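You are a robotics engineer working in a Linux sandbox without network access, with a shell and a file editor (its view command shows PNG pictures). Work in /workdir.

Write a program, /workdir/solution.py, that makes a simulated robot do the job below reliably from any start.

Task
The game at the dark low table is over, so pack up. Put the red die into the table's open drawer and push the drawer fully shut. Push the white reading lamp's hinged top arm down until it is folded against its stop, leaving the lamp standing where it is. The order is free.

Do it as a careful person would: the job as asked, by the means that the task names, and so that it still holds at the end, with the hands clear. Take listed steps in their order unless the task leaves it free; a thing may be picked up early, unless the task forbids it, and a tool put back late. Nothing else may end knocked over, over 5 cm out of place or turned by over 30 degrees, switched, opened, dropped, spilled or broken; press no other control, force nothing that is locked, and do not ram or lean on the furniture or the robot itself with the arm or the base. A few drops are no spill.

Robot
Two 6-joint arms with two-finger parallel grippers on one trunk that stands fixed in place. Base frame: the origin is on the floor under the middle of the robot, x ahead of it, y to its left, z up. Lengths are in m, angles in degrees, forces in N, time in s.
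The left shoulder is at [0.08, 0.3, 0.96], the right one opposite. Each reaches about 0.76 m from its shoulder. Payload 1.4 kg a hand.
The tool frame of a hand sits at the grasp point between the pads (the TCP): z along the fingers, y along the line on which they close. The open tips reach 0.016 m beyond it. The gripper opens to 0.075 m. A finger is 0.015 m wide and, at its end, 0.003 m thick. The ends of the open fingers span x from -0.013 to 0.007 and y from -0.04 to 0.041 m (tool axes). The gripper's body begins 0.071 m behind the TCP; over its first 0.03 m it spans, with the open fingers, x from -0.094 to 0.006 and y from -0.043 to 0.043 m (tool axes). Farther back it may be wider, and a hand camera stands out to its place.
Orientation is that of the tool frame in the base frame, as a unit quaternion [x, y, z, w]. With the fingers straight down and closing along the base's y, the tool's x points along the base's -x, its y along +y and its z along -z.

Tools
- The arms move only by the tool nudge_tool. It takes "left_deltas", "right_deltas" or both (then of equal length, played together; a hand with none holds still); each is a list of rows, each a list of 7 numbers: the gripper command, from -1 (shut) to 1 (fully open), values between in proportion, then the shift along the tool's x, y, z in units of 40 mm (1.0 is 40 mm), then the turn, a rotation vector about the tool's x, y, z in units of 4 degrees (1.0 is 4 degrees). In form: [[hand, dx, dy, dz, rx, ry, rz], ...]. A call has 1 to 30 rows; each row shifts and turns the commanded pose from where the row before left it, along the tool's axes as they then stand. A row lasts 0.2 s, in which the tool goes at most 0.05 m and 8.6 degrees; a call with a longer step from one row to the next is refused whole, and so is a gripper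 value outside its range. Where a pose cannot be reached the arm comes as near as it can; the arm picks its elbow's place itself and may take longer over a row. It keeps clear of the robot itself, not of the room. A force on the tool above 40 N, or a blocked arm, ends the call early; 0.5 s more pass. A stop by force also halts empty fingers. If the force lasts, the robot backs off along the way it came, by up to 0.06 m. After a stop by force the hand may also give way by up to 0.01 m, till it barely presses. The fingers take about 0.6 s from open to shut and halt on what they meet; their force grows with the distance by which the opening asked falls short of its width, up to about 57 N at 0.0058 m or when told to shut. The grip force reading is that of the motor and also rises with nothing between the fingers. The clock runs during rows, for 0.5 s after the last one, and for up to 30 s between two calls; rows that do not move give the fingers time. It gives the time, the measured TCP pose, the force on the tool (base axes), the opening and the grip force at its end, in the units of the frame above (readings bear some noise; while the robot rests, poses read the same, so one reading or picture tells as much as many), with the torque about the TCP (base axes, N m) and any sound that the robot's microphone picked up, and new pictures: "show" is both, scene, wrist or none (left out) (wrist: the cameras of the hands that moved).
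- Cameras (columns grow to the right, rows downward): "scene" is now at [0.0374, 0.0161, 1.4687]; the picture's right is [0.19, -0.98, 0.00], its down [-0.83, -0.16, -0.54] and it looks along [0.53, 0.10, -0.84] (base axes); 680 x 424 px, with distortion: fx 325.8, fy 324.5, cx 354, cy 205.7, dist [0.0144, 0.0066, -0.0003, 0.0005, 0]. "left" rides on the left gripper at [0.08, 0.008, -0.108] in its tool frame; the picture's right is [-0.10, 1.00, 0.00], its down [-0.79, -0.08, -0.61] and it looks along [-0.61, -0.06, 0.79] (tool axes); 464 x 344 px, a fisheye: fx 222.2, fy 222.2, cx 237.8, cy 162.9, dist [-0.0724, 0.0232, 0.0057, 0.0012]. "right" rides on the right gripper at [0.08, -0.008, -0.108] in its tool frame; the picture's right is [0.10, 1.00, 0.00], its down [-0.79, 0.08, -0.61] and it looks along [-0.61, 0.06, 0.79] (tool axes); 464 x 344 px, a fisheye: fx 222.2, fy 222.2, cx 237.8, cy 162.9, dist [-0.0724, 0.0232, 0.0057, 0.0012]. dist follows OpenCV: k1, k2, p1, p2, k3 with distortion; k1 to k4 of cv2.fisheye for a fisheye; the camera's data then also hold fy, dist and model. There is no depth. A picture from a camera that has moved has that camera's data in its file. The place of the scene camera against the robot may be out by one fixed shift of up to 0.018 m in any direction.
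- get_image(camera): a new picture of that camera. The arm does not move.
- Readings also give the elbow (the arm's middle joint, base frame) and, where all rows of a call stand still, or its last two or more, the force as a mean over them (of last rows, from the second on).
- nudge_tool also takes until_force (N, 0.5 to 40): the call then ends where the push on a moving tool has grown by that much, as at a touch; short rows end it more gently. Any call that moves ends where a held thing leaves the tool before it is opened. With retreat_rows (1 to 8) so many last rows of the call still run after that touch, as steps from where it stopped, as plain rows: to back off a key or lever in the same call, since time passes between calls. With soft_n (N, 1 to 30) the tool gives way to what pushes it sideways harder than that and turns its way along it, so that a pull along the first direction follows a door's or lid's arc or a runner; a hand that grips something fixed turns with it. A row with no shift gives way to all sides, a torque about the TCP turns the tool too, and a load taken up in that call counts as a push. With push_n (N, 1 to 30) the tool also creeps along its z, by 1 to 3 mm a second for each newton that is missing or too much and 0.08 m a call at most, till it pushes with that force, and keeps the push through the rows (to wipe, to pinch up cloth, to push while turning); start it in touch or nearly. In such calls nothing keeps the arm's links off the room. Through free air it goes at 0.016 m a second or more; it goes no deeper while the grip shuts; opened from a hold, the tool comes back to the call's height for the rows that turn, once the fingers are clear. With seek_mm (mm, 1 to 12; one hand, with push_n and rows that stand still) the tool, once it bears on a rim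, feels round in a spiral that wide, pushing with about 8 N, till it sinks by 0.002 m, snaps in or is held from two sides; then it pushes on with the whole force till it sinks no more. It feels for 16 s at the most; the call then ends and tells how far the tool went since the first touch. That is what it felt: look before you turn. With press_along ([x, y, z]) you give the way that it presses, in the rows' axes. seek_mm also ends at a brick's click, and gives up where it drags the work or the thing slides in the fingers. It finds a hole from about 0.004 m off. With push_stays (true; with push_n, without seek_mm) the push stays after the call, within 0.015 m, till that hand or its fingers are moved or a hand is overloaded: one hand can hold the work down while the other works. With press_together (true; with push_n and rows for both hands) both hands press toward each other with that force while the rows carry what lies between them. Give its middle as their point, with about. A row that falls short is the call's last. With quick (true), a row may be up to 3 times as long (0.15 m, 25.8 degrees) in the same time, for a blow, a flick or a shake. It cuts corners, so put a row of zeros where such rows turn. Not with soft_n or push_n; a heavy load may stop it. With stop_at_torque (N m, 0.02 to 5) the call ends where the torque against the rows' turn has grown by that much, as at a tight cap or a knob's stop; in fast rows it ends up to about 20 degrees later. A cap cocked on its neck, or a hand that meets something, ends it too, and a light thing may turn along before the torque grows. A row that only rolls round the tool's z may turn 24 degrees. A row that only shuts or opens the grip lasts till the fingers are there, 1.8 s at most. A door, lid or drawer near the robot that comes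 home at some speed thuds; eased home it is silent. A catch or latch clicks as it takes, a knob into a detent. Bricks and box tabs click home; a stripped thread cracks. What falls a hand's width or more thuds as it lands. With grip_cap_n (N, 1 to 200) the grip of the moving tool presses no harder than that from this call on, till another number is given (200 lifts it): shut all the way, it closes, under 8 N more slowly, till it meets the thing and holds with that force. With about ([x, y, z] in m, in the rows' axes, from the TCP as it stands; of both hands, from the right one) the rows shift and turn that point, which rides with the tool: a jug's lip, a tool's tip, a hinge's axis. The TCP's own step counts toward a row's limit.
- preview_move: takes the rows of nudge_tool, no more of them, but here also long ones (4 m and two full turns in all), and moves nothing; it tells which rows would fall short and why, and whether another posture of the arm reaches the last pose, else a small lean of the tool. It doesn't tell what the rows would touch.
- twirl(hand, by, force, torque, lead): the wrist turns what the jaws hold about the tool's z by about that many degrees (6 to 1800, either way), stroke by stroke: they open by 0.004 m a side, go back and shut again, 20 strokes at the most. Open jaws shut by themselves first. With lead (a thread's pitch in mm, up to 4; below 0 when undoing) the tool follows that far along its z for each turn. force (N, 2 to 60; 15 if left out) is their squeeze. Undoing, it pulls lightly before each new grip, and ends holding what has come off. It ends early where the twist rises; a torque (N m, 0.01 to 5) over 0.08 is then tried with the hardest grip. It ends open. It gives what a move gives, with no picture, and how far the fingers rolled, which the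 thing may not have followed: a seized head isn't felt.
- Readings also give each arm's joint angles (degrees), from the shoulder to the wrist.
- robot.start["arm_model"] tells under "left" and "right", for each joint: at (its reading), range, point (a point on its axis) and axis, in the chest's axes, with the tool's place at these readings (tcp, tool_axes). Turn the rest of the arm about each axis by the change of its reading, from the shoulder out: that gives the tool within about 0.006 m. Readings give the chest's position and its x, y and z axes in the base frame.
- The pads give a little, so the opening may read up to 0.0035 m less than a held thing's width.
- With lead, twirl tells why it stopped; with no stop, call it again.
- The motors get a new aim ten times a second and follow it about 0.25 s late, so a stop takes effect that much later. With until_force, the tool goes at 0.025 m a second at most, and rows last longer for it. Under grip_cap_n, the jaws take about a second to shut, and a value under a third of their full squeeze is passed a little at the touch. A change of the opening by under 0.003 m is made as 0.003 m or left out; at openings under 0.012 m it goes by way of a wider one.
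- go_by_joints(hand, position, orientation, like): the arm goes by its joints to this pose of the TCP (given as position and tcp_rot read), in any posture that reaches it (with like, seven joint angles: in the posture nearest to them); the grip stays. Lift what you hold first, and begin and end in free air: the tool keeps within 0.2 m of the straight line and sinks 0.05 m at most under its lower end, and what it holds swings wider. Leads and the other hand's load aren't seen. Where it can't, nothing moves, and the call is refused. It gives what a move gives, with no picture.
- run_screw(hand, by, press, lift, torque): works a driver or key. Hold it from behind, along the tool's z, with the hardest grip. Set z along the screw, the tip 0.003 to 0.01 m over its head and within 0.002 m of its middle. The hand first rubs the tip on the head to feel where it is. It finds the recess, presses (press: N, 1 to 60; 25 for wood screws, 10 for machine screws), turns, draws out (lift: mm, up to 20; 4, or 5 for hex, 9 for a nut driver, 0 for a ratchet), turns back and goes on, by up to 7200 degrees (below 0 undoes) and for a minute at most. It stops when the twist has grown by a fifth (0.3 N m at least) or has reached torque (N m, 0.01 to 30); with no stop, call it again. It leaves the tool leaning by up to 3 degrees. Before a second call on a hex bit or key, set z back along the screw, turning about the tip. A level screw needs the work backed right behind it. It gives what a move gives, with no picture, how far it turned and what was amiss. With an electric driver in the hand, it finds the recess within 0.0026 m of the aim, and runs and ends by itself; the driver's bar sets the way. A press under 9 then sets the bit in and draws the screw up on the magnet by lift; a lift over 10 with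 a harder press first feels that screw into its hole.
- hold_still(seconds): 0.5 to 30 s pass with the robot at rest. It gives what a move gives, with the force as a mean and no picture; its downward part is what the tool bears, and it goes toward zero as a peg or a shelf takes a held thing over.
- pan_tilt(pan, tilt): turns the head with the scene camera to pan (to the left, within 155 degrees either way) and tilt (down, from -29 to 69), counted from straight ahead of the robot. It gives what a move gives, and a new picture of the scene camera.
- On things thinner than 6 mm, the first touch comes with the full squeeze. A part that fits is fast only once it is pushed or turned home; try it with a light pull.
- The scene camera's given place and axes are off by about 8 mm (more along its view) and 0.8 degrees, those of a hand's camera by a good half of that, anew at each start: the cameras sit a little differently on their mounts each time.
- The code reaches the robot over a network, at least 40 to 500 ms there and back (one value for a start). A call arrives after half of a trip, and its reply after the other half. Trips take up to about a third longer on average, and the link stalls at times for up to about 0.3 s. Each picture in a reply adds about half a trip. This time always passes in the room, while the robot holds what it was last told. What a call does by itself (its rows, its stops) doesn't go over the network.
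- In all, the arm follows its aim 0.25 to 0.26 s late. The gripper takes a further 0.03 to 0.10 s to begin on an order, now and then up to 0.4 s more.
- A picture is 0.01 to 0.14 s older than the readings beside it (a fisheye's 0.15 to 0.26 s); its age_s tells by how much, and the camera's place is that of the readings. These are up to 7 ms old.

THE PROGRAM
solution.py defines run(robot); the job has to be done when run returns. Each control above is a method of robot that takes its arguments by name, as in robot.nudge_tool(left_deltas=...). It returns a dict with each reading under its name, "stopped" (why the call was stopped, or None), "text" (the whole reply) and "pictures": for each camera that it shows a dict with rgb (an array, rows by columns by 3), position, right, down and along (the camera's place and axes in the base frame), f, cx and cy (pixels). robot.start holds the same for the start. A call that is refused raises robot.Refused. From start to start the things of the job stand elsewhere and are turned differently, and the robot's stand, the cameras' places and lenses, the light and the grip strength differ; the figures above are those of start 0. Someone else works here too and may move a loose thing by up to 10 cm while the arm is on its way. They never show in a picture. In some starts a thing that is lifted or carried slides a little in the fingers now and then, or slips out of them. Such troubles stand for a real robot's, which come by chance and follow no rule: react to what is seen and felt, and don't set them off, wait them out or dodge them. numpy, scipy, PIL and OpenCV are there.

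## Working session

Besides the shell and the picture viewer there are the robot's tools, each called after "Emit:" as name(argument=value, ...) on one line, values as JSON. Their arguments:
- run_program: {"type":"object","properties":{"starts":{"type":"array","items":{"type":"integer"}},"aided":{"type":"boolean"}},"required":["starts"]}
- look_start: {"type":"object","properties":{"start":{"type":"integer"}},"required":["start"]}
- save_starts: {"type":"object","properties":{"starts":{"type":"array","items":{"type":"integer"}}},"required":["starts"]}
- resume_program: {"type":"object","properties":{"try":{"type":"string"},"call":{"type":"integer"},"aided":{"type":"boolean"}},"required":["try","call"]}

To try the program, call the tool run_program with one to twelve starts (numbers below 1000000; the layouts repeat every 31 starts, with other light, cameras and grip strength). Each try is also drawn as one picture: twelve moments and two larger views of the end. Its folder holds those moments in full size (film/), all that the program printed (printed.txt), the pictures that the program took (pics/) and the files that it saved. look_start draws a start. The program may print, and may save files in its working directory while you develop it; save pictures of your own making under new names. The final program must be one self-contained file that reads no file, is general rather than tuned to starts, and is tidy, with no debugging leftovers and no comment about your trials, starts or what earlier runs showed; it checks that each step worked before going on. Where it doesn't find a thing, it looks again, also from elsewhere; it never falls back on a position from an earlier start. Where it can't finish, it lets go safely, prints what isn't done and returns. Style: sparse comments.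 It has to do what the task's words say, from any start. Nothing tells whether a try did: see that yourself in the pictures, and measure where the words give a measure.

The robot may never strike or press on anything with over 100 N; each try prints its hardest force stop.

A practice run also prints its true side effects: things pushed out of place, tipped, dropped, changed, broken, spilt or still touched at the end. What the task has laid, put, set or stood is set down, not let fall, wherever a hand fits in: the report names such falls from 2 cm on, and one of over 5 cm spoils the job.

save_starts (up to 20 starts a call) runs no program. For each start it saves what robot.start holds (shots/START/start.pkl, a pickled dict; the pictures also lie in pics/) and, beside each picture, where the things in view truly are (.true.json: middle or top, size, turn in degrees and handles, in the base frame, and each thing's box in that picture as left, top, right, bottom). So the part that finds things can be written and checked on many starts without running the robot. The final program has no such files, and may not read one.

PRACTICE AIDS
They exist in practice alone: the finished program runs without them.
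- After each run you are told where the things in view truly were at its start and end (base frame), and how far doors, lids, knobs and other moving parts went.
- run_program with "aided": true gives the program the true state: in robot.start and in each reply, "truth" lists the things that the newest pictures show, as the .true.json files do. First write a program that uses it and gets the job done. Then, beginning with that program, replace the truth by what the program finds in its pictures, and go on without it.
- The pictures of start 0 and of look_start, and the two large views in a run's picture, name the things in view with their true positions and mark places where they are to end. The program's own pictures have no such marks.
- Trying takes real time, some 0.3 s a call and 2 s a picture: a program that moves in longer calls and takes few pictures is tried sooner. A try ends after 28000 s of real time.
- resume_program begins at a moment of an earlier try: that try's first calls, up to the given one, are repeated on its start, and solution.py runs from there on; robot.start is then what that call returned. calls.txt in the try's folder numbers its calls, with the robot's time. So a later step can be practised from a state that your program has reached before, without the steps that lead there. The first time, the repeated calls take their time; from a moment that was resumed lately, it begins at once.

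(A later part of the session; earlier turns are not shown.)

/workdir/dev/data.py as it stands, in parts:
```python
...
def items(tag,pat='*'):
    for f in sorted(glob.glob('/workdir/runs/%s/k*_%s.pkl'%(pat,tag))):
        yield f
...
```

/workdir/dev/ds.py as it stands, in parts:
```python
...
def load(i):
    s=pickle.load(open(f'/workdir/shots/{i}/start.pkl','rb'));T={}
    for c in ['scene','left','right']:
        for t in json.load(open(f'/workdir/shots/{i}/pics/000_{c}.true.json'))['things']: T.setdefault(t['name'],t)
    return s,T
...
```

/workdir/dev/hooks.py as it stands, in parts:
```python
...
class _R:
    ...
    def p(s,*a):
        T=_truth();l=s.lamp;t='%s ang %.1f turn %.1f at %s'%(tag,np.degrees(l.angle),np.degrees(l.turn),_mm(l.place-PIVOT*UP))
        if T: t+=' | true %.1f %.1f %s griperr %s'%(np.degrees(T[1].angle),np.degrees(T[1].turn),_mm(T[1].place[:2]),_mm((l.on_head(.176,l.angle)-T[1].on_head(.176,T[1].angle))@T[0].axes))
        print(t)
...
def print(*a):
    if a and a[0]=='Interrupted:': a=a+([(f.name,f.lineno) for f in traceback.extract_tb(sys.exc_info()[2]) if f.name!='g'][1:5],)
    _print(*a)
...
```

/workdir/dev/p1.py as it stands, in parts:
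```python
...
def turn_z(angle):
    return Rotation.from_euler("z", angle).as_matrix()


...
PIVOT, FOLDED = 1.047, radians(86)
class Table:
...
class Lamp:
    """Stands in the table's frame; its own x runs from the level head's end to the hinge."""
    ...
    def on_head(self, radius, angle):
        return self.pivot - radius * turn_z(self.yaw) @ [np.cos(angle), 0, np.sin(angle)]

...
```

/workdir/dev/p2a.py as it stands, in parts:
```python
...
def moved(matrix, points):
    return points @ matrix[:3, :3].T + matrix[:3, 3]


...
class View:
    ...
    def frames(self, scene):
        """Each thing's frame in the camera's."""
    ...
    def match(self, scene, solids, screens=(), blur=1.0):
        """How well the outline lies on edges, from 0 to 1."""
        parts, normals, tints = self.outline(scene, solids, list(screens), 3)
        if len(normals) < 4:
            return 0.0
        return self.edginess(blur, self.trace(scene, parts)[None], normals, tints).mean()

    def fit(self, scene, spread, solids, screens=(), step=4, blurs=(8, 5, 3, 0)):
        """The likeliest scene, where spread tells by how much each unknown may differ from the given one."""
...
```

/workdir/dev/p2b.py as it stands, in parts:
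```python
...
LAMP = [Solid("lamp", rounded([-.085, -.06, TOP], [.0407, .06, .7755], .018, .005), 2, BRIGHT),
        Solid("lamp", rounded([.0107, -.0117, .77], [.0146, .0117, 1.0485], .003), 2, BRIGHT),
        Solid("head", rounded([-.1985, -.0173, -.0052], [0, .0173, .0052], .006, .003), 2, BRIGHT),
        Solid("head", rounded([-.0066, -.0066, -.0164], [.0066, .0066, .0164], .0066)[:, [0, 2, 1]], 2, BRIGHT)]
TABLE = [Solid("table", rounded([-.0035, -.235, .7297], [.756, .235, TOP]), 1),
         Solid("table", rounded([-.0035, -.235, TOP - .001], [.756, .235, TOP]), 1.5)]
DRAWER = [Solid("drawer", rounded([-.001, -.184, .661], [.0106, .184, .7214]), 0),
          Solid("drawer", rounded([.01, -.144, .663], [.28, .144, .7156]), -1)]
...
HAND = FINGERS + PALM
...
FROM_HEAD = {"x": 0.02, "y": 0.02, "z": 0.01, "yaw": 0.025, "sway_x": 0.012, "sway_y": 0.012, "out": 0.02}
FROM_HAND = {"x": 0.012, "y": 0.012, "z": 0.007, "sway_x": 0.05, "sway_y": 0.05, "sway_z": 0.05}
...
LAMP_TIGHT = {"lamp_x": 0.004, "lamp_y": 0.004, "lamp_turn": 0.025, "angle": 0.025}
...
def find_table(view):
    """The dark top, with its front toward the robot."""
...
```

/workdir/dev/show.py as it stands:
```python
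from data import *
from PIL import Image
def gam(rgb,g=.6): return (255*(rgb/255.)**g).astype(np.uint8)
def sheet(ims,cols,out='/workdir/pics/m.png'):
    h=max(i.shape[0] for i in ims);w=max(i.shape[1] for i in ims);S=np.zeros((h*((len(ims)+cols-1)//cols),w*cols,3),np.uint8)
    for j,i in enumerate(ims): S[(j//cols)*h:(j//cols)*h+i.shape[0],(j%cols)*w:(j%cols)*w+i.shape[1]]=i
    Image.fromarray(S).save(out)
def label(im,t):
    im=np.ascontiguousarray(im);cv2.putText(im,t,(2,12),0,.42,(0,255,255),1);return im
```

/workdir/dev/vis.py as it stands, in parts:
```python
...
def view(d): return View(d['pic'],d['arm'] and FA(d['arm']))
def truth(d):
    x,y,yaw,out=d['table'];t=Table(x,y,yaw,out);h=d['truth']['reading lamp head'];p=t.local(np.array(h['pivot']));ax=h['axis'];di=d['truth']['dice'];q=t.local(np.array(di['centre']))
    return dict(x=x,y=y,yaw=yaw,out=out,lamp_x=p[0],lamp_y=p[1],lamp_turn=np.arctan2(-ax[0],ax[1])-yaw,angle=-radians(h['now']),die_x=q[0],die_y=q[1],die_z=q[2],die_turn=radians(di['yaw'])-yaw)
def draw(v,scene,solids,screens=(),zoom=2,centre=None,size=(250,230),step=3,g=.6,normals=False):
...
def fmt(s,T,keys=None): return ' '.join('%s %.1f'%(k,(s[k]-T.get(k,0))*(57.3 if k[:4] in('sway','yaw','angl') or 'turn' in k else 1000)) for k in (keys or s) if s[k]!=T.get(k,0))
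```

View /workdir/pics/m.png

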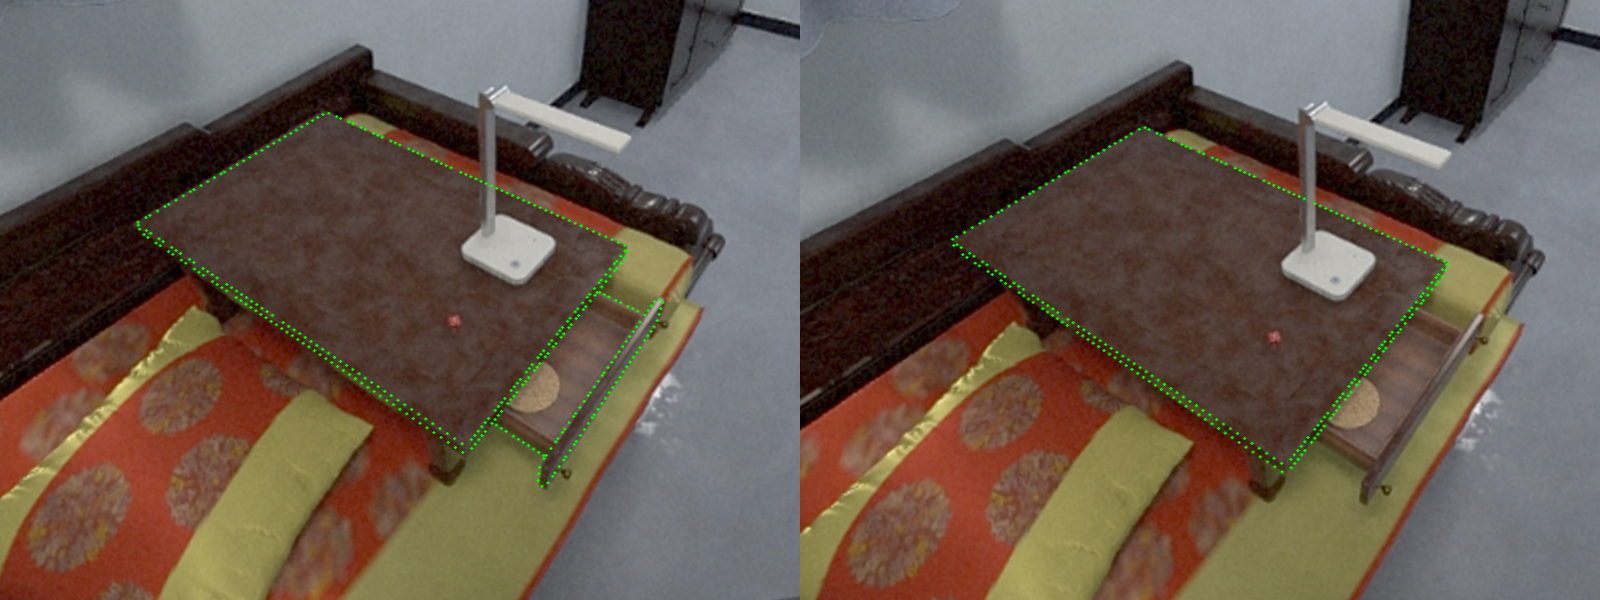

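```bash
cd /workdir/dev; cat ds.py | head -30; ls ../runs/026_start38 ../runs/024_start22 | head -80; for t in $(ls ../runs/*/k*.pkl | sed 's/.*k[0-9]*_//' | sort | uniq); do echo $t $(ls ../runs/*/k*_$t | wc -l); done; python3 -c "
import pickle;d=pickle.load(open('first.pkl','rb'));print(len(d),list(d.items())[0])"
```

```text
from lib0 import *
import json
def load(i):
    s=pickle.load(open(f'/workdir/shots/{i}/start.pkl','rb'));T={}
    for c in ['scene','left','right']:
        for t in json.load(open(f'/workdir/shots/{i}/pics/000_{c}.true.json'))['things']: T.setdefault(t['name'],t)
    return s,T
def frame(T):
    d=T['low table drawer'];X=-A(d['axis']);X/=np.linalg.norm(X);Y=A([-X[1],X[0],0])
    o=A(d['handles']).mean(0)+X*d['now'];o[2]=0
    return o,np.c_[X,Y,[0,0,1]]
../runs/024_start22:
calls.txt
film
film.png
k001_first.pkl
k002_rest.pkl
k003_rest.pkl
k004_lamp.pkl
k005_wlamp.pkl
k006_lamp.pkl
k007_lamp.pkl
k008_die.pkl
k009_wdrawer.pkl
k010_wdie.pkl
k011_wdie.pkl
k012_wdieR.pkl
k013_wdieR.pkl
k014_wdieR.pkl
k015_die.pkl
k016_drawer.pkl
pics
printed.txt
solution.py

../runs/026_start38:
calls.txt
film
film.png
k001_x.pkl
k002_lamp.pkl
k003_x.pkl
k004_x.pkl
k005_x.pkl
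k006_x.pkl
k007_x.pkl
k008_x.pkl
k009_x.pkl
k010_x.pkl
pics
printed.txt
solution.py
../runs/005_start8/k001.pkl 0
../runs/005_start8/k002.pkl 0
../runs/005_start8/k003.pkl 0
../runs/005_start8/k004.pkl 0
../runs/005_start8/k005.pkl 0
../runs/005_start8/k006.pkl 0
../runs/005_start8/k007.pkl 0
../runs/005_start8/k008.pkl 0
../runs/005_start8/k009.pkl 0
../runs/005_start8/k010.pkl 0
../runs/005_start8/k011.pkl 0
../runs/005_start8/k012.pkl 0
../runs/005_start8/k013.pkl 0
../runs/005_start8/k014.pkl 0
../runs/005_start8/k015.pkl 0
../runs/005_start8/k016.pkl 0
../runs/005_start8/k017.pkl 0
../runs/005_start8/k018.pkl 0
../runs/005_start8/k019.pkl 0
../runs/005_start8/k020.pkl 0
../runs/005_start8/k021.pkl 0
../runs/005_start8/k022.pkl 0
../runs/005_start8/k023.pkl 0
../runs/005_start8/k024.pkl 0
../runs/005_start8/k025.pkl 0
../runs/005_start8/k026.pkl 0
../runs/005_start8/k027.pkl 0
../runs/005_start8/k028.pkl 0
../runs/005_start8/k029.pkl 0
../runs/005_start8/k030.pkl 0
../runs/005_start8/k031.pkl 0
../runs/005_start8/k032.pkl 0
../runs/005_start8/k033.pkl 0
../runs/005_start8/k034.pkl 0
../runs/005_start8/k035.pkl 0
../runs/005_start8/k036.pkl 0
../runs/005_start8/k037.pkl 0
../runs/005_start8/k038.pkl 0
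../runs/005_start8/k039.pkl 0
../runs/005_start8/k040.pkl 0
../runs/005_start8/k041.pkl 0
../runs/005_start8/k042.pkl 0
../runs/006_start1/k001.pkl 0
../runs/006_start1/k002.pkl 0
../runs/006_start1/k003.pkl 0
../runs/006_start1/k004.pkl 0
../runs/006_start1/k005.pkl 0
../runs/006_start1/k006.pkl 0
../runs/006_start1/k007.pkl 0
../runs/006_start1/k008.pkl 0
../runs/006_start1/k009.pkl 0
../runs/006_start1/k010.pkl 0
../runs/006_start1/k011.pkl 0
../runs/006_start8/k001.pkl 0
../runs/006_start8/k002.pkl 0
../runs/006_start8/k003.pkl 0
../runs/006_start8/k004.pkl 0
../runs/006_start8/k005.pkl 0
../runs/006_start8/k006.pkl 0
../runs/006_start8/k007.pkl 0
../runs/006_start8/k008.pkl 0
../runs/006_start8/k009.pkl 0
../runs/006_start8/k010.pkl 0
../runs/006_start8/k011.pkl 0
../runs/007_start8/k001.pkl 0
../runs/007_start8/k002.pkl 0
../runs/007_start8/k003.pkl 0
../runs/007_start8/k004.pkl 0
../runs/007_start8/k005.pkl 0
../runs/007_start8/k006.pkl 0
../runs/007_start8/k007.pkl 0
../runs/007_start8/k008.pkl 0
../runs/007_start8/k009.pkl 0
../runs/007_start8/k010.pkl 0
../runs/007_start8/k011.pkl 0
../runs/007_start8/k012.pkl 0
../runs/007_start8/k013.pkl 0
../runs/007_start8/k014.pkl 0
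../runs/007_start8/k015.pkl 0
../runs/007_start8/k016.pkl 0
../runs/008_start21/k001.pkl 0
../runs/008_start21/k002.pkl 0
../runs/008_start21/k003.pkl 0
../runs/008_start21/k004.pkl 0
../runs/008_start21/k005.pkl 0
../runs/008_start21/k006.pkl 0
../runs/008_start21/k007.pkl 0
../runs/008_start21/k008.pkl 0
../runs/008_start21/k009.pkl 0
../runs/008_start21/k010.pkl 0
../runs/008_start21/k011.pkl 0
../runs/008_start21/k012.pkl 0
../runs/008_start52/k001.pkl 0
../runs/008_start52/k002.pkl 0
../runs/008_start52/k003.pkl 0
../runs/008_start52/k004.pkl 0
../runs/008_start52/k005.pkl 0
../runs/008_start52/k006.pkl 0
../runs/008_start52/k007.pkl 0
../runs/008_start52/k008.pkl 0
../runs/008_start52/k009.pkl 0
../runs/008_start52/k010.pkl 0
../runs/008_start52/k011.pkl 0
../runs/009_start15/k001.pkl 0
../runs/009_start15/k002.pkl 0
../runs/009_start15/k003.pkl 0
../runs/009_start15/k004.pkl 0
../runs/009_start15/k005.pkl 0
../runs/009_start15/k006.pkl 0
../runs/009_start15/k007.pkl 0
../runs/009_start15/k008.pkl 0
../runs/009_start26/k001.pkl 0
../runs/009_start26/k002.pkl 0
../runs/009_start26/k003.pkl 0
../runs/009_start26/k004.pkl 0
../runs/009_start26/k005.pkl 0
../runs/009_start26/k006.pkl 0
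../runs/009_start26/k007.pkl 0
../runs/009_start26/k008.pkl 0
../runs/009_start27/k001.pkl 0
../runs/009_start27/k002.pkl 0
../runs/009_start27/k003.pkl 0
../runs/009_start27/k004.pkl 0
../runs/009_start27/k005.pkl 0
../runs/009_start27/k006.pkl 0
../runs/009_start27/k007.pkl 0
../runs/009_start39/k001.pkl 0
../runs/009_start39/k002.pkl 0
../runs/009_start39/k003.pkl 0
../runs/009_start39/k004.pkl 0
../runs/009_start39/k005.pkl 0
../runs/009_start39/k006.pkl 0
../runs/009_start39/k007.pkl 0
../runs/009_start39/k008.pkl 0
../runs/009_start39/k009.pkl 0
../runs/009_start39/k010.pkl 0
../runs/009_start39/k011.pkl 0
../runs/009_start39/k012.pkl 0
../runs/009_start8/k001.pkl 0
../runs/009_start8/k002.pkl 0
../runs/009_start8/k003.pkl 0
../runs/009_start8/k004.pkl 0
../runs/009_start8/k005.pkl 0
../runs/009_start8/k006.pkl 0
../runs/009_start8/k007.pkl 0
../runs/009_start8/k008.pkl 0
../runs/009_start8/k009.pkl 0
../runs/009_start8/k010.pkl 0
../runs/009_start8/k011.pkl 0
../runs/009_start8/k012.pkl 0
../runs/009_start8/k013.pkl 0
../runs/009_start83/k001.pkl 0
../runs/009_start83/k002.pkl 0
../runs/009_start83/k003.pkl 0
../runs/009_start83/k004.pkl 0
../runs/009_start83/k005.pkl 0
../runs/009_start83/k006.pkl 0
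../runs/009_start83/k007.pkl 0
../runs/010_start8/k001.pkl 0
../runs/010_start8/k002.pkl 0
../runs/010_start8/k003.pkl 0
../runs/010_start8/k004.pkl 0
../runs/010_start8/k005.pkl 0
../runs/010_start8/k006.pkl 0
../runs/010_start8/k007.pkl 0
../runs/010_start8/k008.pkl 0
../runs/010_start8/k009.pkl 0
../runs/010_start8/k010.pkl 0
../runs/010_start8/k011.pkl 0
../runs/010_start8/k012.pkl 0
../runs/010_start8/k013.pkl 0
../runs/010_start8/k014.pkl 0
../runs/010_start8/k015.pkl 0
../runs/010_start8/k016.pkl 0
../runs/010_start8/k017.pkl 0
../runs/010_start8/k018.pkl 0
../runs/010_start8/k019.pkl 0
../runs/010_start8/k020.pkl 0
../runs/010_start8/k021.pkl 0
../runs/010_start8/k022.pkl 0
../runs/010_start8/k023.pkl 0
../runs/010_start8/k024.pkl 0
../runs/010_start8/k025.pkl 0
../runs/010_start8/k026.pkl 0
../runs/010_start8/k027.pkl 0
../runs/010_start8/k028.pkl 0
../runs/010_start8/k029.pkl 0
../runs/010_start8/k030.pkl 0
../runs/010_start8/k031.pkl 0
../runs/010_start8/k032.pkl 0
../runs/010_start8/k033.pkl 0
../runs/011_start15/k001.pkl 0
../runs/011_start15/k002.pkl 0
../runs/011_start15/k003.pkl 0
../runs/011_start15/k004.pkl 0
../runs/011_start15/k005.pkl 0
../runs/011_start15/k006.pkl 0
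../runs/011_start15/k007.pkl 0
../runs/011_start15/k008.pkl 0
../runs/011_start15/k009.pkl 0
../runs/011_start15/k010.pkl 0
../runs/011_start15/k011.pkl 0
../runs/011_start15/k012.pkl 0
../runs/011_start15/k013.pkl 0
../runs/011_start15/k014.pkl 0
../runs/011_start15/k015.pkl 0
../runs/011_start15/k016.pkl 0
../runs/011_start15/k017.pkl 0
../runs/011_start15/k018.pkl 0
../runs/011_start15/k019.pkl 0
../runs/011_start15/k020.pkl 0
../runs/011_start15/k021.pkl 0
../runs/011_start15/k022.pkl 0
../runs/011_start15/k023.pkl 0
../runs/011_start15/k024.pkl 0
../runs/011_start15/k025.pkl 0
../runs/011_start15/k026.pkl 0
../runs/011_start15/k027.pkl 0
../runs/011_start15/k028.pkl 0
../runs/011_start15/k029.pkl 0
../runs/011_start15/k030.pkl 0
../runs/011_start15/k031.pkl 0
../runs/011_start15/k032.pkl 0
../runs/011_start15/k033.pkl 0
../runs/011_start15/k034.pkl 0
../runs/011_start15/k035.pkl 0
../runs/011_start15/k036.pkl 0
../runs/011_start15/k037.pkl 0
../runs/011_start15/k038.pkl 0
../runs/011_start15/k039.pkl 0
../runs/011_start15/k040.pkl 0
../runs/011_start15/k041.pkl 0
../runs/011_start15/k042.pkl 0
../runs/011_start15/k043.pkl 0
../runs/011_start15/k044.pkl 0
../runs/011_start15/k045.pkl 0
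../runs/011_start15/k046.pkl 0
../runs/011_start15/k047.pkl 0
../runs/011_start15/k048.pkl 0
../runs/011_start15/k049.pkl 0
../runs/011_start15/k050.pkl 0
../runs/011_start15/k051.pkl 0
../runs/012_start8/k001.pkl 0
../runs/012_start8/k002.pkl 0
../runs/012_start8/k003.pkl 0
../runs/012_start8/k004.pkl 0
../runs/012_start8/k005.pkl 0
../runs/012_start8/k006.pkl 0
../runs/012_start8/k007.pkl 0
../runs/012_start8/k008.pkl 0
../runs/012_start8/k009.pkl 0
../runs/012_start8/k010.pkl 0
../runs/012_start8/k011.pkl 0
../runs/012_start8/k012.pkl 0
../runs/012_start8/k013.pkl 0
../runs/012_start8/k014.pkl 0
../runs/012_start8/k015.pkl 0
../runs/012_start8/k016.pkl 0
../runs/012_start8/k017.pkl 0
../runs/012_start8/k018.pkl 0
../runs/012_start8/k019.pkl 0
../runs/012_start8/k020.pkl 0
../runs/012_start8/k021.pkl 0
../runs/012_start8/k022.pkl 0
../runs/012_start8/k023.pkl 0
../runs/012_start8/k024.pkl 0
../runs/012_start8/k025.pkl 0
../runs/013_start0/k001.pkl 0
../runs/013_start0/k002.pkl 0
../runs/013_start0/k003.pkl 0
../runs/013_start0/k004.pkl 0
../runs/013_start0/k005.pkl 0
../runs/013_start0/k006.pkl 0
../runs/013_start0/k007.pkl 0
../runs/013_start0/k008.pkl 0
../runs/013_start0/k009.pkl 0
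../runs/013_start0/k010.pkl 0
../runs/013_start0/k011.pkl 0
../runs/013_start0/k012.pkl 0
../runs/013_start0/k013.pkl 0
../runs/013_start0/k014.pkl 0
../runs/013_start0/k015.pkl 0
../runs/013_start0/k016.pkl 0
../runs/013_start0/k017.pkl 0
../runs/013_start0/k018.pkl 0
../runs/013_start0/k019.pkl 0
../runs/013_start0/k020.pkl 0
../runs/013_start0/k021.pkl 0
../runs/013_start0/k022.pkl 0
../runs/013_start0/k023.pkl 0
../runs/013_start0/k024.pkl 0
../runs/013_start0/k025.pkl 0
../runs/013_start0/k026.pkl 0
../runs/013_start0/k027.pkl 0
../runs/013_start0/k028.pkl 0
../runs/013_start0/k029.pkl 0
../runs/013_start22/k001.pkl 0
../runs/013_start22/k002.pkl 0
../runs/013_start22/k003.pkl 0
../runs/013_start22/k004.pkl 0
../runs/013_start22/k005.pkl 0
../runs/013_start22/k006.pkl 0
../runs/013_start22/k007.pkl 0
../runs/013_start22/k008.pkl 0
../runs/013_start22/k009.pkl 0
../runs/013_start22/k010.pkl 0
../runs/013_start22/k011.pkl 0
../runs/013_start22/k012.pkl 0
../runs/013_start22/k013.pkl 0
../runs/013_start22/k014.pkl 0
../runs/013_start22/k015.pkl 0
../runs/013_start22/k016.pkl 0
../runs/013_start22/k017.pkl 0
../runs/013_start22/k018.pkl 0
../runs/013_start22/k019.pkl 0
../runs/013_start22/k020.pkl 0
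../runs/013_start22/k021.pkl 0
../runs/013_start22/k022.pkl 0
../runs/013_start22/k023.pkl 0
../runs/013_start22/k024.pkl 0
../runs/013_start22/k025.pkl 0
../runs/013_start22/k026.pkl 0
../runs/013_start22/k027.pkl 0
../runs/013_start22/k028.pkl 0
../runs/013_start22/k029.pkl 0
../runs/013_start22/k030.pkl 0
../runs/013_start22/k031.pkl 0
../runs/013_start3/k001.pkl 0
../runs/013_start3/k002.pkl 0
../runs/013_start3/k003.pkl 0
../runs/013_start3/k004.pkl 0
../runs/013_start3/k005.pkl 0
../runs/013_start3/k006.pkl 0
../runs/013_start3/k007.pkl 0
../runs/013_start3/k008.pkl 0
../runs/013_start3/k009.pkl 0
../runs/013_start3/k010.pkl 0
../runs/013_start3/k011.pkl 0
../runs/013_start3/k012.pkl 0
../runs/013_start3/k013.pkl 0
../runs/013_start3/k014.pkl 0
../runs/013_start3/k015.pkl 0
../runs/013_start3/k016.pkl 0
../runs/013_start3/k017.pkl 0
../runs/013_start3/k018.pkl 0
../runs/013_start3/k019.pkl 0
../runs/013_start3/k020.pkl 0
../runs/013_start3/k021.pkl 0
../runs/013_start3/k022.pkl 0
../runs/013_start3/k023.pkl 0
../runs/013_start3/k024.pkl 0
../runs/013_start3/k025.pkl 0
../runs/013_start3/k026.pkl 0
../runs/013_start3/k027.pkl 0
../runs/013_start3/k028.pkl 0
../runs/013_start3/k029.pkl 0
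../runs/013_start3/k030.pkl 0
../runs/013_start3/k031.pkl 0
../runs/013_start8/k001.pkl 0
../runs/013_start8/k002.pkl 0
../runs/013_start8/k003.pkl 0
../runs/013_start8/k004.pkl 0
../runs/013_start8/k005.pkl 0
../runs/013_start8/k006.pkl 0
../runs/013_start8/k007.pkl 0
../runs/013_start8/k008.pkl 0
../runs/013_start8/k009.pkl 0
../runs/013_start8/k010.pkl 0
../runs/013_start8/k011.pkl 0
../runs/013_start8/k012.pkl 0
../runs/013_start8/k013.pkl 0
../runs/013_start8/k014.pkl 0
../runs/013_start8/k015.pkl 0
../runs/013_start8/k016.pkl 0
../runs/013_start8/k017.pkl 0
../runs/013_start8/k018.pkl 0
../runs/013_start8/k019.pkl 0
../runs/013_start8/k020.pkl 0
../runs/013_start8/k021.pkl 0
../runs/013_start8/k022.pkl 0
../runs/013_start8/k023.pkl 0
../runs/013_start8/k024.pkl 0
../runs/013_start8/k025.pkl 0
../runs/013_start8/k026.pkl 0
../runs/013_start8/k027.pkl 0
../runs/013_start8/k028.pkl 0
../runs/013_start8/k029.pkl 0
../runs/013_start8/k030.pkl 0
../runs/013_start8/k031.pkl 0
../runs/013_start8/k032.pkl 0
../runs/013_start8/k033.pkl 0
../runs/013_start8/k034.pkl 0
checklamp.pkl 12
die.pkl 61
drawer.pkl 27
first.pkl 30
freeside.pkl 3
lamp.pkl 102
mid.pkl 43
rest.pkl 60
seedie.pkl 5
seedrawer.pkl 4
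seelamp.pkl 17
seemount.pkl 6
sightdie.pkl 6
sightlamp.pkl 3
sighttable.pkl 2
survey.pkl 3
wdie.pkl 65
wdieR.pkl 39
wdrawer.pkl 31
wlamp.pkl 30
x.pkl 10
25 ('017_start0', {'x': np.float64(0.5969611510235723), 'y': np.float64(-0.049268057676777256), 'yaw': np.float64(0.7823304643747107), 'out': np.float64(0.12163450878048104), 'z': np.float64(0.00125334909363579), 'sway_x': np.float64(-0.0003168807483995325), 'sway_y': np.float64(0.006568341506098258), 'lamp_x': np.float64(0.18301988778968029), 'lamp_y': np.float64(-0.10239520833576221), 'lamp_turn': np.float64(0.007352838674059314), 'angle': np.float64(0.005011074657563734)})ls: cannot access '../runs/*/k*_../runs/005_start8/k001.pkl': No such file or directory
ls: cannot access '../runs/*/k*_../runs/005_start8/k002.pkl': No such file or directory
ls: cannot access '../runs/*/k*_../runs/005_start8/k003.pkl': No such file or directory
ls: cannot access '../runs/*/k*_../runs/005_start8/k004.pkl': No such file or directory
ls: cannot access '../runs/*/k*_../runs/005_start8/k005.pkl': No such file or directory
ls: cannot access '../runs/*/k*_../runs/005_start8/k006.pkl': No such file or directory
ls: cannot access '../runs/*/k*_../runs/005_start8/k007.pkl': No such file or directory
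ls: cannot access '../runs/*/k*_../runs/005_start8/k008.pkl': No such file or directory
ls: cannot access '../runs/*/k*_../runs/005_start8/k009.pkl': No such file or directory
ls: cannot access '../runs/*/k*_../runs/005_start8/k010.pkl': No such file or directory
ls: cannot access '../runs/*/k*_../runs/005_start8/k011.pkl': No such file or directory
ls: cannot access '../runs/*/k*_../runs/005_start8/k012.pkl': No such file or directory
ls: cannot access '../runs/*/k*_../runs/005_start8/k013.pkl': No such file or directory
ls: cannot access '../runs/*/k*_../runs/005_start8/k014.pkl': No such file or directory
ls: cannot access '../runs/*/k*_../runs/005_start8/k015.pkl': No such file or directory
ls: cannot access '../runs/*/k*_../runs/005_start8/k016.pkl': No such file or directory
ls: cannot access '../runs/*/k*_../runs/005_start8/k017.pkl': No such file or directory
ls: cannot access '../runs/*/k*_../runs/005_start8/k018.pkl': No such file or directory
ls: cannot access '../runs/*/k*_../runs/005_start8/k019.pkl': No such file or directory
ls: cannot access '../runs/*/k*_../runs/005_start8/k020.pkl': No such file or directory
ls: cannot access '../runs/*/k*_../runs/005_start8/k021.pkl': No such file or directory
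ls: cannot access '../runs/*/k*_../runs/005_start8/k022.pkl': No such file or directory
ls: cannot access '../runs/*/k*_../runs/005_start8/k023.pkl': No such file or directory
ls: cannot access '../runs/*/k*_../runs/005_start8/k024.pkl': No such file or directory
ls: cannot access '../runs/*/k*_../runs/005_start8/k025.pkl': No such file or directory
ls: cannot access '../runs/*/k*_../runs/005_start8/k026.pkl': No such file or directory
ls: cannot access '../runs/*/k*_../runs/005_start8/k027.pkl': No such file or directory
ls: cannot access '../runs/*/k*_../runs/005_start8/k028.pkl': No such file or directory
ls: cannot access '../runs/*/k*_../runs/005_start8/k029.pkl': No such file or directory
ls: cannot access '../runs/*/k*_../runs/005_start8/k030.pkl': No such file or directory
ls: cannot access '../runs/*/k*_../runs/005_start8/k031.pkl': No such file or directory
ls: cannot access '../runs/*/k*_../runs/005_start8/k032.pkl': No such file or directory
ls: cannot access '../runs/*/k*_../runs/005_start8/k033.pkl': No such file or directory
ls: cannot access '../runs/*/k*_../runs/005_start8/k034.pkl': No such file or directory
ls: cannot access '../runs/*/k*_../runs/005_start8/k035.pkl': No such file or directory
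ls: cannot access '../runs/*/k*_../runs/005_start8/k036.pkl': No such file or directory
ls: cannot access '../runs/*/k*_../runs/005_start8/k037.pkl': No such file or directory
ls: cannot access '../runs/*/k*_../runs/005_start8/k038.pkl': No such file or directory
ls: cannot access '../runs/*/k*_../runs/005_start8/k039.pkl': No such file or directory
ls: cannot access '../runs/*/k*_../runs/005_start8/k040.pkl': No such file or directory
ls: cannot access '../runs/*/k*_../runs/005_start8/k041.pkl': No such file or directory
ls: cannot access '../runs/*/k*_../runs/005_start8/k042.pkl': No such file or directory
ls: cannot access '../runs/*/k*_../runs/006_start1/k001.pkl': No such file or directory
ls: cannot access '../runs/*/k*_../runs/006_start1/k002.pkl': No such file or directory
ls: cannot access '../runs/*/k*_../runs/006_start1/k003.pkl': No such file or directory
ls: cannot access '../runs/*/k*_../runs/006_start1/k004.pkl': No such file or directory
ls: cannot access '../runs/*/k*_../runs/006_start1/k005.pkl': No such file or directory
ls: cannot access '../runs/*/k*_../runs/006_start1/k006.pkl': No such file or directory
ls: cannot access '../runs/*/k*_../runs/006_start1/k007.pkl': No such file or directory
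ls: cannot access '../runs/*/k*_../runs/006_start1/k008.pkl': No such file or directory
ls: cannot access '../runs/*/k*_../runs/006_start1/k009.pkl': No such file or directory
ls: cannot access '../runs/*/k*_../runs/006_start1/k010.pkl': No such file or directory
ls: cannot access '../runs/*/k*_../runs/006_start1/k011.pkl': No such file or directory
ls: cannot access '../runs/*/k*_../runs/006_start8/k001.pkl': No such file or directory
ls: cannot access '../runs/*/k*_../runs/006_start8/k002.pkl': No such file or directory
ls: cannot access '../runs/*/k*_../runs/006_start8/k003.pkl': No such file or directory
ls: cannot access '../runs/*/k*_../runs/006_start8/k004.pkl': No such file or directory
ls: cannot access '../runs/*/k*_../runs/006_start8/k005.pkl': No such file or directory
ls: cannot access '../runs/*/k*_../runs/006_start8/k006.pkl': No such file or directory
ls: cannot access '../runs/*/k*_../runs/006_start8/k007.pkl': No such file or directory
ls: cannot access '../runs/*/k*_../runs/006_start8/k008.pkl': No such file or directory
ls: cannot access '../runs/*/k*_../runs/006_start8/k009.pkl': No such file or directory
ls: cannot access '../runs/*/k*_../runs/006_start8/k010.pkl': No such file or directory
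ls: cannot access '../runs/*/k*_../runs/006_start8/k011.pkl': No such file or directory
ls: cannot access '../runs/*/k*_../runs/007_start8/k001.pkl': No such file or directory
ls: cannot access '../runs/*/k*_../runs/007_start8/k002.pkl': No such file or directory
ls: cannot access '../runs/*/k*_../runs/007_start8/k003.pkl': No such file or directory
ls: cannot access '../runs/*/k*_../runs/007_start8/k004.pkl': No such file or directory
ls: cannot access '../runs/*/k*_../runs/007_start8/k005.pkl': No such file or directory
ls: cannot access '../runs/*/k*_../runs/007_start8/k006.pkl': No such file or directory
ls: cannot access '../runs/*/k*_../runs/007_start8/k007.pkl': No such file or directory
ls: cannot access '../runs/*/k*_../runs/007_start8/k008.pkl': No such file or directory
ls: cannot access '../runs/*/k*_../runs/007_start8/k009.pkl': No such file or directory
ls: cannot access '../runs/*/k*_../runs/007_start8/k010.pkl': No such file or directory
ls: cannot access '../runs/*/k*_../runs/007_start8/k011.pkl': No such file or directory
ls: cannot access '../runs/*/k*_../runs/007_start8/k012.pkl': No such file or directory
ls: cannot access '../runs/*/k*_../runs/007_start8/k013.pkl': No such file or directory
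ls: cannot access '../runs/*/k*_../runs/007_start8/k014.pkl': No such file or directory
ls: cannot access '../runs/*/k*_../runs/007_start8/k015.pkl': No such file or directory
ls: cannot access '../runs/*/k*_../runs/007_start8/k016.pkl': No such file or directory
ls: cannot access '../runs/*/k*_../runs/008_start21/k001.pkl': No such file or directory
ls: cannot access '../runs/*/k*_../runs/008_start21/k002.pkl': No such file or directory
ls: cannot access '../runs/*/k*_../runs/008_start21/k003.pkl': No such file or directory
ls: cannot access '../runs/*/k*_../runs/008_start21/k004.pkl': No such file or directory
ls: cannot access '../runs/*/k*_../runs/008_start21/k005.pkl': No such file or directory
ls: cannot access '../runs/*/k*_../runs/008_start21/k006.pkl': No such file or directory
ls: cannot access '../runs/*/k*_../runs/008_start21/k007.pkl': No such file or directory
ls: cannot access '../runs/*/k*_../runs/008_start21/k008.pkl': No such file or directory
ls: cannot access '../runs/*/k*_../runs/008_start21/k009.pkl': No such file or directory
ls: cannot access '../runs/*/k*_../runs/008_start21/k010.pkl': No such file or directory
ls: cannot access '../runs/*/k*_../runs/008_start21/k011.pkl': No such file or directory
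ls: cannot access '../runs/*/k*_../runs/008_start21/k012.pkl': No such file or directory
ls: cannot access '../runs/*/k*_../runs/008_start52/k001.pkl': No such file or directory
< truncated lines 94-300 >
.../013_start22/k004.pkl': No such file or directory
ls: cannot access '../runs/*/k*_../runs/013_start22/k005.pkl': No such file or directory
ls: cannot access '../runs/*/k*_../runs/013_start22/k006.pkl': No such file or directory
ls: cannot access '../runs/*/k*_../runs/013_start22/k007.pkl': No such file or directory
ls: cannot access '../runs/*/k*_../runs/013_start22/k008.pkl': No such file or directory
ls: cannot access '../runs/*/k*_../runs/013_start22/k009.pkl': No such file or directory
ls: cannot access '../runs/*/k*_../runs/013_start22/k010.pkl': No such file or directory
ls: cannot access '../runs/*/k*_../runs/013_start22/k011.pkl': No such file or directory
ls: cannot access '../runs/*/k*_../runs/013_start22/k012.pkl': No such file or directory
ls: cannot access '../runs/*/k*_../runs/013_start22/k013.pkl': No such file or directory
ls: cannot access '../runs/*/k*_../runs/013_start22/k014.pkl': No such file or directory
ls: cannot access '../runs/*/k*_../runs/013_start22/k015.pkl': No such file or directory
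ls: cannot access '../runs/*/k*_../runs/013_start22/k016.pkl': No such file or directory
ls: cannot access '../runs/*/k*_../runs/013_start22/k017.pkl': No such file or directory
ls: cannot access '../runs/*/k*_../runs/013_start22/k018.pkl': No such file or directory
ls: cannot access '../runs/*/k*_../runs/013_start22/k019.pkl': No such file or directory
ls: cannot access '../runs/*/k*_../runs/013_start22/k020.pkl': No such file or directory
ls: cannot access '../runs/*/k*_../runs/013_start22/k021.pkl': No such file or directory
ls: cannot access '../runs/*/k*_../runs/013_start22/k022.pkl': No such file or directory
ls: cannot access '../runs/*/k*_../runs/013_start22/k023.pkl': No such file or directory
ls: cannot access '../runs/*/k*_../runs/013_start22/k024.pkl': No such file or directory
ls: cannot access '../runs/*/k*_../runs/013_start22/k025.pkl': No such file or directory
ls: cannot access '../runs/*/k*_../runs/013_start22/k026.pkl': No such file or directory
ls: cannot access '../runs/*/k*_../runs/013_start22/k027.pkl': No such file or directory
ls: cannot access '../runs/*/k*_../runs/013_start22/k028.pkl': No such file or directory
ls: cannot access '../runs/*/k*_../runs/013_start22/k029.pkl': No such file or directory
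ls: cannot access '../runs/*/k*_../runs/013_start22/k030.pkl': No such file or directory
ls: cannot access '../runs/*/k*_../runs/013_start22/k031.pkl': No such file or directory
ls: cannot access '../runs/*/k*_../runs/013_start3/k001.pkl': No such file or directory
ls: cannot access '../runs/*/k*_../runs/013_start3/k002.pkl': No such file or directory
ls: cannot access '../runs/*/k*_../runs/013_start3/k003.pkl': No such file or directory
ls: cannot access '../runs/*/k*_../runs/013_start3/k004.pkl': No such file or directory
ls: cannot access '../runs/*/k*_../runs/013_start3/k005.pkl': No such file or directory
ls: cannot access '../runs/*/k*_../runs/013_start3/k006.pkl': No such file or directory
ls: cannot access '../runs/*/k*_../runs/013_start3/k007.pkl': No such file or directory
ls: cannot access '../runs/*/k*_../runs/013_start3/k008.pkl': No such file or directory
ls: cannot access '../runs/*/k*_../runs/013_start3/k009.pkl': No such file or directory
ls: cannot access '../runs/*/k*_../runs/013_start3/k010.pkl': No such file or directory
ls: cannot access '../runs/*/k*_../runs/013_start3/k011.pkl': No such file or directory
ls: cannot access '../runs/*/k*_../runs/013_start3/k012.pkl': No such file or directory
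ls: cannot access '../runs/*/k*_../runs/013_start3/k013.pkl': No such file or directory
ls: cannot access '../runs/*/k*_../runs/013_start3/k014.pkl': No such file or directory
ls: cannot access '../runs/*/k*_../runs/013_start3/k015.pkl': No such file or directory
ls: cannot access '../runs/*/k*_../runs/013_start3/k016.pkl': No such file or directory
ls: cannot access '../runs/*/k*_../runs/013_start3/k017.pkl': No such file or directory
ls: cannot access '../runs/*/k*_../runs/013_start3/k018.pkl': No such file or directory
ls: cannot access '../runs/*/k*_../runs/013_start3/k019.pkl': No such file or directory
ls: cannot access '../runs/*/k*_../runs/013_start3/k020.pkl': No such file or directory
ls: cannot access '../runs/*/k*_../runs/013_start3/k021.pkl': No such file or directory
ls: cannot access '../runs/*/k*_../runs/013_start3/k022.pkl': No such file or directory
ls: cannot access '../runs/*/k*_../runs/013_start3/k023.pkl': No such file or directory
ls: cannot access '../runs/*/k*_../runs/013_start3/k024.pkl': No such file or directory
ls: cannot access '../runs/*/k*_../runs/013_start3/k025.pkl': No such file or directory
ls: cannot access '../runs/*/k*_../runs/013_start3/k026.pkl': No such file or directory
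ls: cannot access '../runs/*/k*_../runs/013_start3/k027.pkl': No such file or directory
ls: cannot access '../runs/*/k*_../runs/013_start3/k028.pkl': No such file or directory
ls: cannot access '../runs/*/k*_../runs/013_start3/k029.pkl': No such file or directory
ls: cannot access '../runs/*/k*_../runs/013_start3/k030.pkl': No such file or directory
ls: cannot access '../runs/*/k*_../runs/013_start3/k031.pkl': No such file or directory
ls: cannot access '../runs/*/k*_../runs/013_start8/k001.pkl': No such file or directory
ls: cannot access '../runs/*/k*_../runs/013_start8/k002.pkl': No such file or directory
ls: cannot access '../runs/*/k*_../runs/013_start8/k003.pkl': No such file or directory
ls: cannot access '../runs/*/k*_../runs/013_start8/k004.pkl': No such file or directory
ls: cannot access '../runs/*/k*_../runs/013_start8/k005.pkl': No such file or directory
ls: cannot access '../runs/*/k*_../runs/013_start8/k006.pkl': No such file or directory
ls: cannot access '../runs/*/k*_../runs/013_start8/k007.pkl': No such file or directory
ls: cannot access '../runs/*/k*_../runs/013_start8/k008.pkl': No such file or directory
ls: cannot access '../runs/*/k*_../runs/013_start8/k009.pkl': No such file or directory
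ls: cannot access '../runs/*/k*_../runs/013_start8/k010.pkl': No such file or directory
ls: cannot access '../runs/*/k*_../runs/013_start8/k011.pkl': No such file or directory
ls: cannot access '../runs/*/k*_../runs/013_start8/k012.pkl': No such file or directory
ls: cannot access '../runs/*/k*_../runs/013_start8/k013.pkl': No such file or directory
ls: cannot access '../runs/*/k*_../runs/013_start8/k014.pkl': No such file or directory
ls: cannot access '../runs/*/k*_../runs/013_start8/k015.pkl': No such file or directory
ls: cannot access '../runs/*/k*_../runs/013_start8/k016.pkl': No such file or directory
ls: cannot access '../runs/*/k*_../runs/013_start8/k017.pkl': No such file or directory
ls: cannot access '../runs/*/k*_../runs/013_start8/k018.pkl': No such file or directory
ls: cannot access '../runs/*/k*_../runs/013_start8/k019.pkl': No such file or directory
ls: cannot access '../runs/*/k*_../runs/013_start8/k020.pkl': No such file or directory
ls: cannot access '../runs/*/k*_../runs/013_start8/k021.pkl': No such file or directory
ls: cannot access '../runs/*/k*_../runs/013_start8/k022.pkl': No such file or directory
ls: cannot access '../runs/*/k*_../runs/013_start8/k023.pkl': No such file or directory
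ls: cannot access '../runs/*/k*_../runs/013_start8/k024.pkl': No such file or directory
ls: cannot access '../runs/*/k*_../runs/013_start8/k025.pkl': No such file or directory
ls: cannot access '../runs/*/k*_../runs/013_start8/k026.pkl': No such file or directory
ls: cannot access '../runs/*/k*_../runs/013_start8/k027.pkl': No such file or directory
ls: cannot access '../runs/*/k*_../runs/013_start8/k028.pkl': No such file or directory
ls: cannot access '../runs/*/k*_../runs/013_start8/k029.pkl': No such file or directory
ls: cannot access '../runs/*/k*_../runs/013_start8/k030.pkl': No such file or directory
ls: cannot access '../runs/*/k*_../runs/013_start8/k031.pkl': No such file or directory
ls: cannot access '../runs/*/k*_../runs/013_start8/k032.pkl': No such file or directory
ls: cannot access '../runs/*/k*_../runs/013_start8/k033.pkl': No such file or directory
ls: cannot access '../runs/*/k*_../runs/013_start8/k034.pkl': No such file or directory
```

```bash
cd /workdir/dev; cat > h2.py <<'E'
from vis import *
F=pickle.load(open('first.pkl','rb'))
outs=np.arange(0.04,.22,.002)
def scan(v,s,blur):
    m=np.array([v.match({**s,'out':o},DRAWER,TABLE,blur) for o in outs]);i=m.argmax();far=abs(outs-outs[i])>.02
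    return '%3.0f %.2f/%.2f'%(outs[i]*1000,m[i],m[far].max())
for f in list(items('first'))+list(items('survey')):
    d=get(f);v=view(d);T=truth(d);t=find_table(v);run=f.split('/')[-2]
    s=v.fit(t,{k:x for k,x in FROM_HEAD.items() if k!='out'},TABLE)
    line='%s e(%s) '%(run,' '.join('%.0f'%(1000*(s[k]-T[k])) for k in 'xy'))+scan(v,s,1)+' | '+scan(v,s,2)
    for g in list(items('drawer',run))+list(items('seedrawer',run)):
        e=get(g);line+=' || true %.0f: '%(e['table'][3]*1000)+scan(view(e),s,1)
    print(line)
E
python3 h2.py 2>&1 | cut -c1-170
```

```text
015_start0 e(14 8) 122 0.58/0.45 | 122 0.60/0.51
015_start8 e(4 12) 122 0.70/0.50 | 122 0.72/0.56
016_start0 e(14 9) 122 0.57/0.44 | 122 0.60/0.50 || true 0:  46 0.43/0.38
016_start8 e(4 12) 122 0.70/0.50 | 122 0.72/0.56 || true 0:  44 0.49/0.36
017_start0 e(14 8) 122 0.59/0.45 | 122 0.61/0.51 || true 0:  46 0.44/0.38
017_start7 e(2 -15) 122 0.67/0.53 | 122 0.69/0.55 || true 120: 124 0.64/0.47 || true 0: 214 0.46/0.45
018_start10 e(0 20) 110 0.65/0.53 | 110 0.63/0.52 || true 0: 186 0.42/0.40
018_start15 e(10 11) 120 0.63/0.55 | 122 0.67/0.54 || true 0:  46 0.44/0.43
018_start21 e(-3 4) 120 0.65/0.48 | 122 0.67/0.52 || true 0: 210 0.40/0.40
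018_start26 e(-8 5) 122 0.70/0.54 | 122 0.72/0.58 || true 0:  44 0.47/0.43
018_start27 e(9 4) 120 0.66/0.48 | 120 0.67/0.53 || true 0:  44 0.49/0.46
018_start6 e(4 -4) 120 0.63/0.49 | 120 0.63/0.52 || true 0:  46 0.47/0.45
019_start1 e(-5 -16) 122 0.62/0.44 | 122 0.63/0.51 || true 0:  40 0.40/0.36
019_start14 e(8 -14) 120 0.63/0.49 | 120 0.65/0.53 || true 0:  44 0.48/0.46
019_start17 e(-19 -14) 120 0.65/0.48 | 120 0.65/0.51 || true 0:  56 0.39/0.39
019_start18 e(17 -6) 122 0.59/0.44 | 122 0.61/0.50 || true 0:  48 0.36/0.32
019_start19 e(8 4) 122 0.59/0.45 | 122 0.60/0.51 || true 0:  42 0.44/0.37
019_start2 e(2 10) 122 0.58/0.46 | 122 0.60/0.49
019_start22 e(10 -3) 120 0.53/0.40 | 118 0.58/0.50 || true 0:  46 0.36/0.35
019_start28 e(-8 28) 110 0.67/0.48 | 110 0.67/0.52 || true 0:  40 0.39/0.37
019_start38 e(-4 -1) 122 0.66/0.53 | 122 0.68/0.54 || true 0: 214 0.46/0.44
019_start4 e(9 -16) 120 0.64/0.48 | 120 0.63/0.49 || true 0:  54 0.38/0.38
019_start57 e(9 -6) 122 0.69/0.51 | 122 0.71/0.55 || true 0: 214 0.48/0.44
019_start70 e(6 4) 120 0.72/0.51 | 120 0.72/0.57 || true 0:  44 0.50/0.38
024_start1 e(-6 -15) 122 0.61/0.44 | 122 0.63/0.50 || true 0:  40 0.39/0.36
024_start14 e(8 -14) 120 0.64/0.48 | 120 0.65/0.52 || true 0:  44 0.50/0.46
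024_start2 e(2 11) 122 0.58/0.45 | 122 0.60/0.49 || true 0:  44 0.46/0.40
024_start22 e(10 -3) 120 0.53/0.40 | 118 0.58/0.50 || true 0:  44 0.35/0.35
024_start38 e(-4 -1) 122 0.66/0.53 | 122 0.68/0.54 || true 0: 214 0.46/0.44
025_start14 e(8 -14) 120 0.64/0.48 | 120 0.65/0.52
027_start14 e(-6 5) 104 0.64/0.49 | 106 0.66/0.53 || true 122: 106 0.65/0.49 || true 0:  54 0.46/0.44
027_start22 e(11 -5) 120 0.56/0.41 | 118 0.58/0.48
027_start8 e(5 14) 122 0.69/0.50 | 122 0.73/0.57 || true 116: 118 0.71/0.51 || true 0:  44 0.49/0.37
```

```bash
cd /workdir/dev; cat >> vis.py <<'E'
def est(d):
    e=d['est'];x,y,yaw,out=e['table'];p,turn,ang=e['lamp']
    return {**dict(x=x,y=y,yaw=yaw,out=out,lamp_x=p[0],lamp_y=p[1],lamp_turn=turn,angle=ang),**(e['mount'] or {})}
def lamp_of(s):
    l=Lamp(Table(s['x'],s['y'],s['yaw'],0),s);l.place[2]+=s.get('z',0);return l
def mm(v): return (np.array(v)*1000).round().astype(int).tolist()
E
cat > h3.py <<'E'
from vis import *
ims=[]
for f in items('checklamp'):
    d=get(f);v=view(d);T=truth(d);s=est(d);s['z']=d['est']['lamp'][0][2]-PIVOT
    t0=time.time();r=v.fit(s,{**FROM_HAND,**LAMP_TIGHT},LAMP+TABLE,HAND)
    g=lambda s:lamp_of(s).on_head(.176,s['angle'])
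    ax=turn_z(T['yaw'])
    # head as seen in the hand's frame
    fr=v.frames(r);h=moved(np.linalg.inv(fr['hand'])@fr['head'],np.array([-.176,0,0]))
    fr=v.frames(s);h0=moved(np.linalg.inv(fr['hand'])@fr['head'],np.array([-.176,0,0]))
    print(d['name'],'%.2f %.2f'%(v.match(s,LAMP,HAND),v.match(r,LAMP,HAND)),'err',mm((g(s)-g(T))@ax),mm((g(r)-g(T))@ax),'inhand',mm(h0),mm(h),fmt(r,T,['sway_x','sway_y','sway_z','angle']),'%.1f'%(time.time()-t0))
    ims.append(label(draw(v,r,LAMP+TABLE,HAND,zoom=1,centre=np.array([232,172]),size=(400,344)),d['name']))
sheet(ims,4)
E
python3 h3.py
```

```text
027_start14/k006_checklamp 0.22 0.76 err [-1, 0, -1] [1, 1, -5] inhand [1, 0, 60] [4, 2, 64] sway_x 2.5 sway_y 0.2 sway_z -0.9 angle -0.1 0.6
027_start14/k008_checklamp 0.38 0.74 err [-2, -1, -1] [2, -1, -5] inhand [-3, 2, 61] [-2, 3, 67] sway_x 2.3 sway_y 0.1 sway_z -1.4 angle 1.8 0.8
027_start14/k010_checklamp 0.14 0.56 err [-6, -3, 0] [4, -1, -4] inhand [-2, 1, 58] [-1, 4, 67] sway_x 2.6 sway_y -0.6 sway_z -0.3 angle -0.3 0.7
027_start22/k006_checklamp 0.35 0.51 err [2, -6, -16] [2, -2, -4] inhand [2, 1, 60] [-8, 5, 55] sway_x -0.9 sway_y 0.3 sway_z 0.1 angle 0.0 0.6
027_start22/k008_checklamp 0.42 0.74 err [4, -1, -2] [8, -1, -8] inhand [1, 0, 61] [6, 1, 67] sway_x -0.9 sway_y 0.5 sway_z 0.2 angle 1.9 0.7
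027_start22/k010_checklamp 0.14 0.55 err [3, -2, 0] [5, -2, -6] inhand [1, 3, 61] [7, 1, 65] sway_x -1.1 sway_y 0.5 sway_z -0.3 angle 0.7 0.7
027_start22/k012_checklamp 0.22 0.52 err [0, -2, 0] [5, -2, -6] inhand [3, 1, 61] [8, 1, 67] sway_x -1.1 sway_y 0.5 sway_z -0.3 angle 0.4 0.7
027_start22/k014_checklamp 0.17 0.52 err [-2, -1, 0] [3, -2, -6] inhand [3, 2, 61] [9, 1, 67] sway_x -1.1 sway_y 0.5 sway_z -0.3 angle 0.1 0.7
027_start22/k016_checklamp 0.25 0.54 err [-1, -2, 0] [4, -2, -5] inhand [-2, 0, 57] [3, 0, 63] sway_x -1.1 sway_y 0.6 sway_z -0.3 angle 0.5 0.7
027_start8/k006_checklamp 0.31 0.81 err [0, 0, -5] [0, -2, -5] inhand [-1, 0, 59] [0, -2, 60] sway_x -0.5 sway_y 2.0 sway_z 0.4 angle -0.2 0.8
027_start8/k008_checklamp 0.42 0.76 err [4, 0, -2] [3, 0, -8] inhand [1, -1, 62] [7, -1, 65] sway_x -0.8 sway_y 2.0 sway_z 0.4 angle 2.1 0.8
027_start8/k010_checklamp 0.17 0.57 err [-3, 1, 0] [2, 1, -8] inhand [-1, 1, 61] [7, -1, 69] sway_x -1.1 sway_y 1.9 sway_z 0.0 angle -0.6 0.8
```

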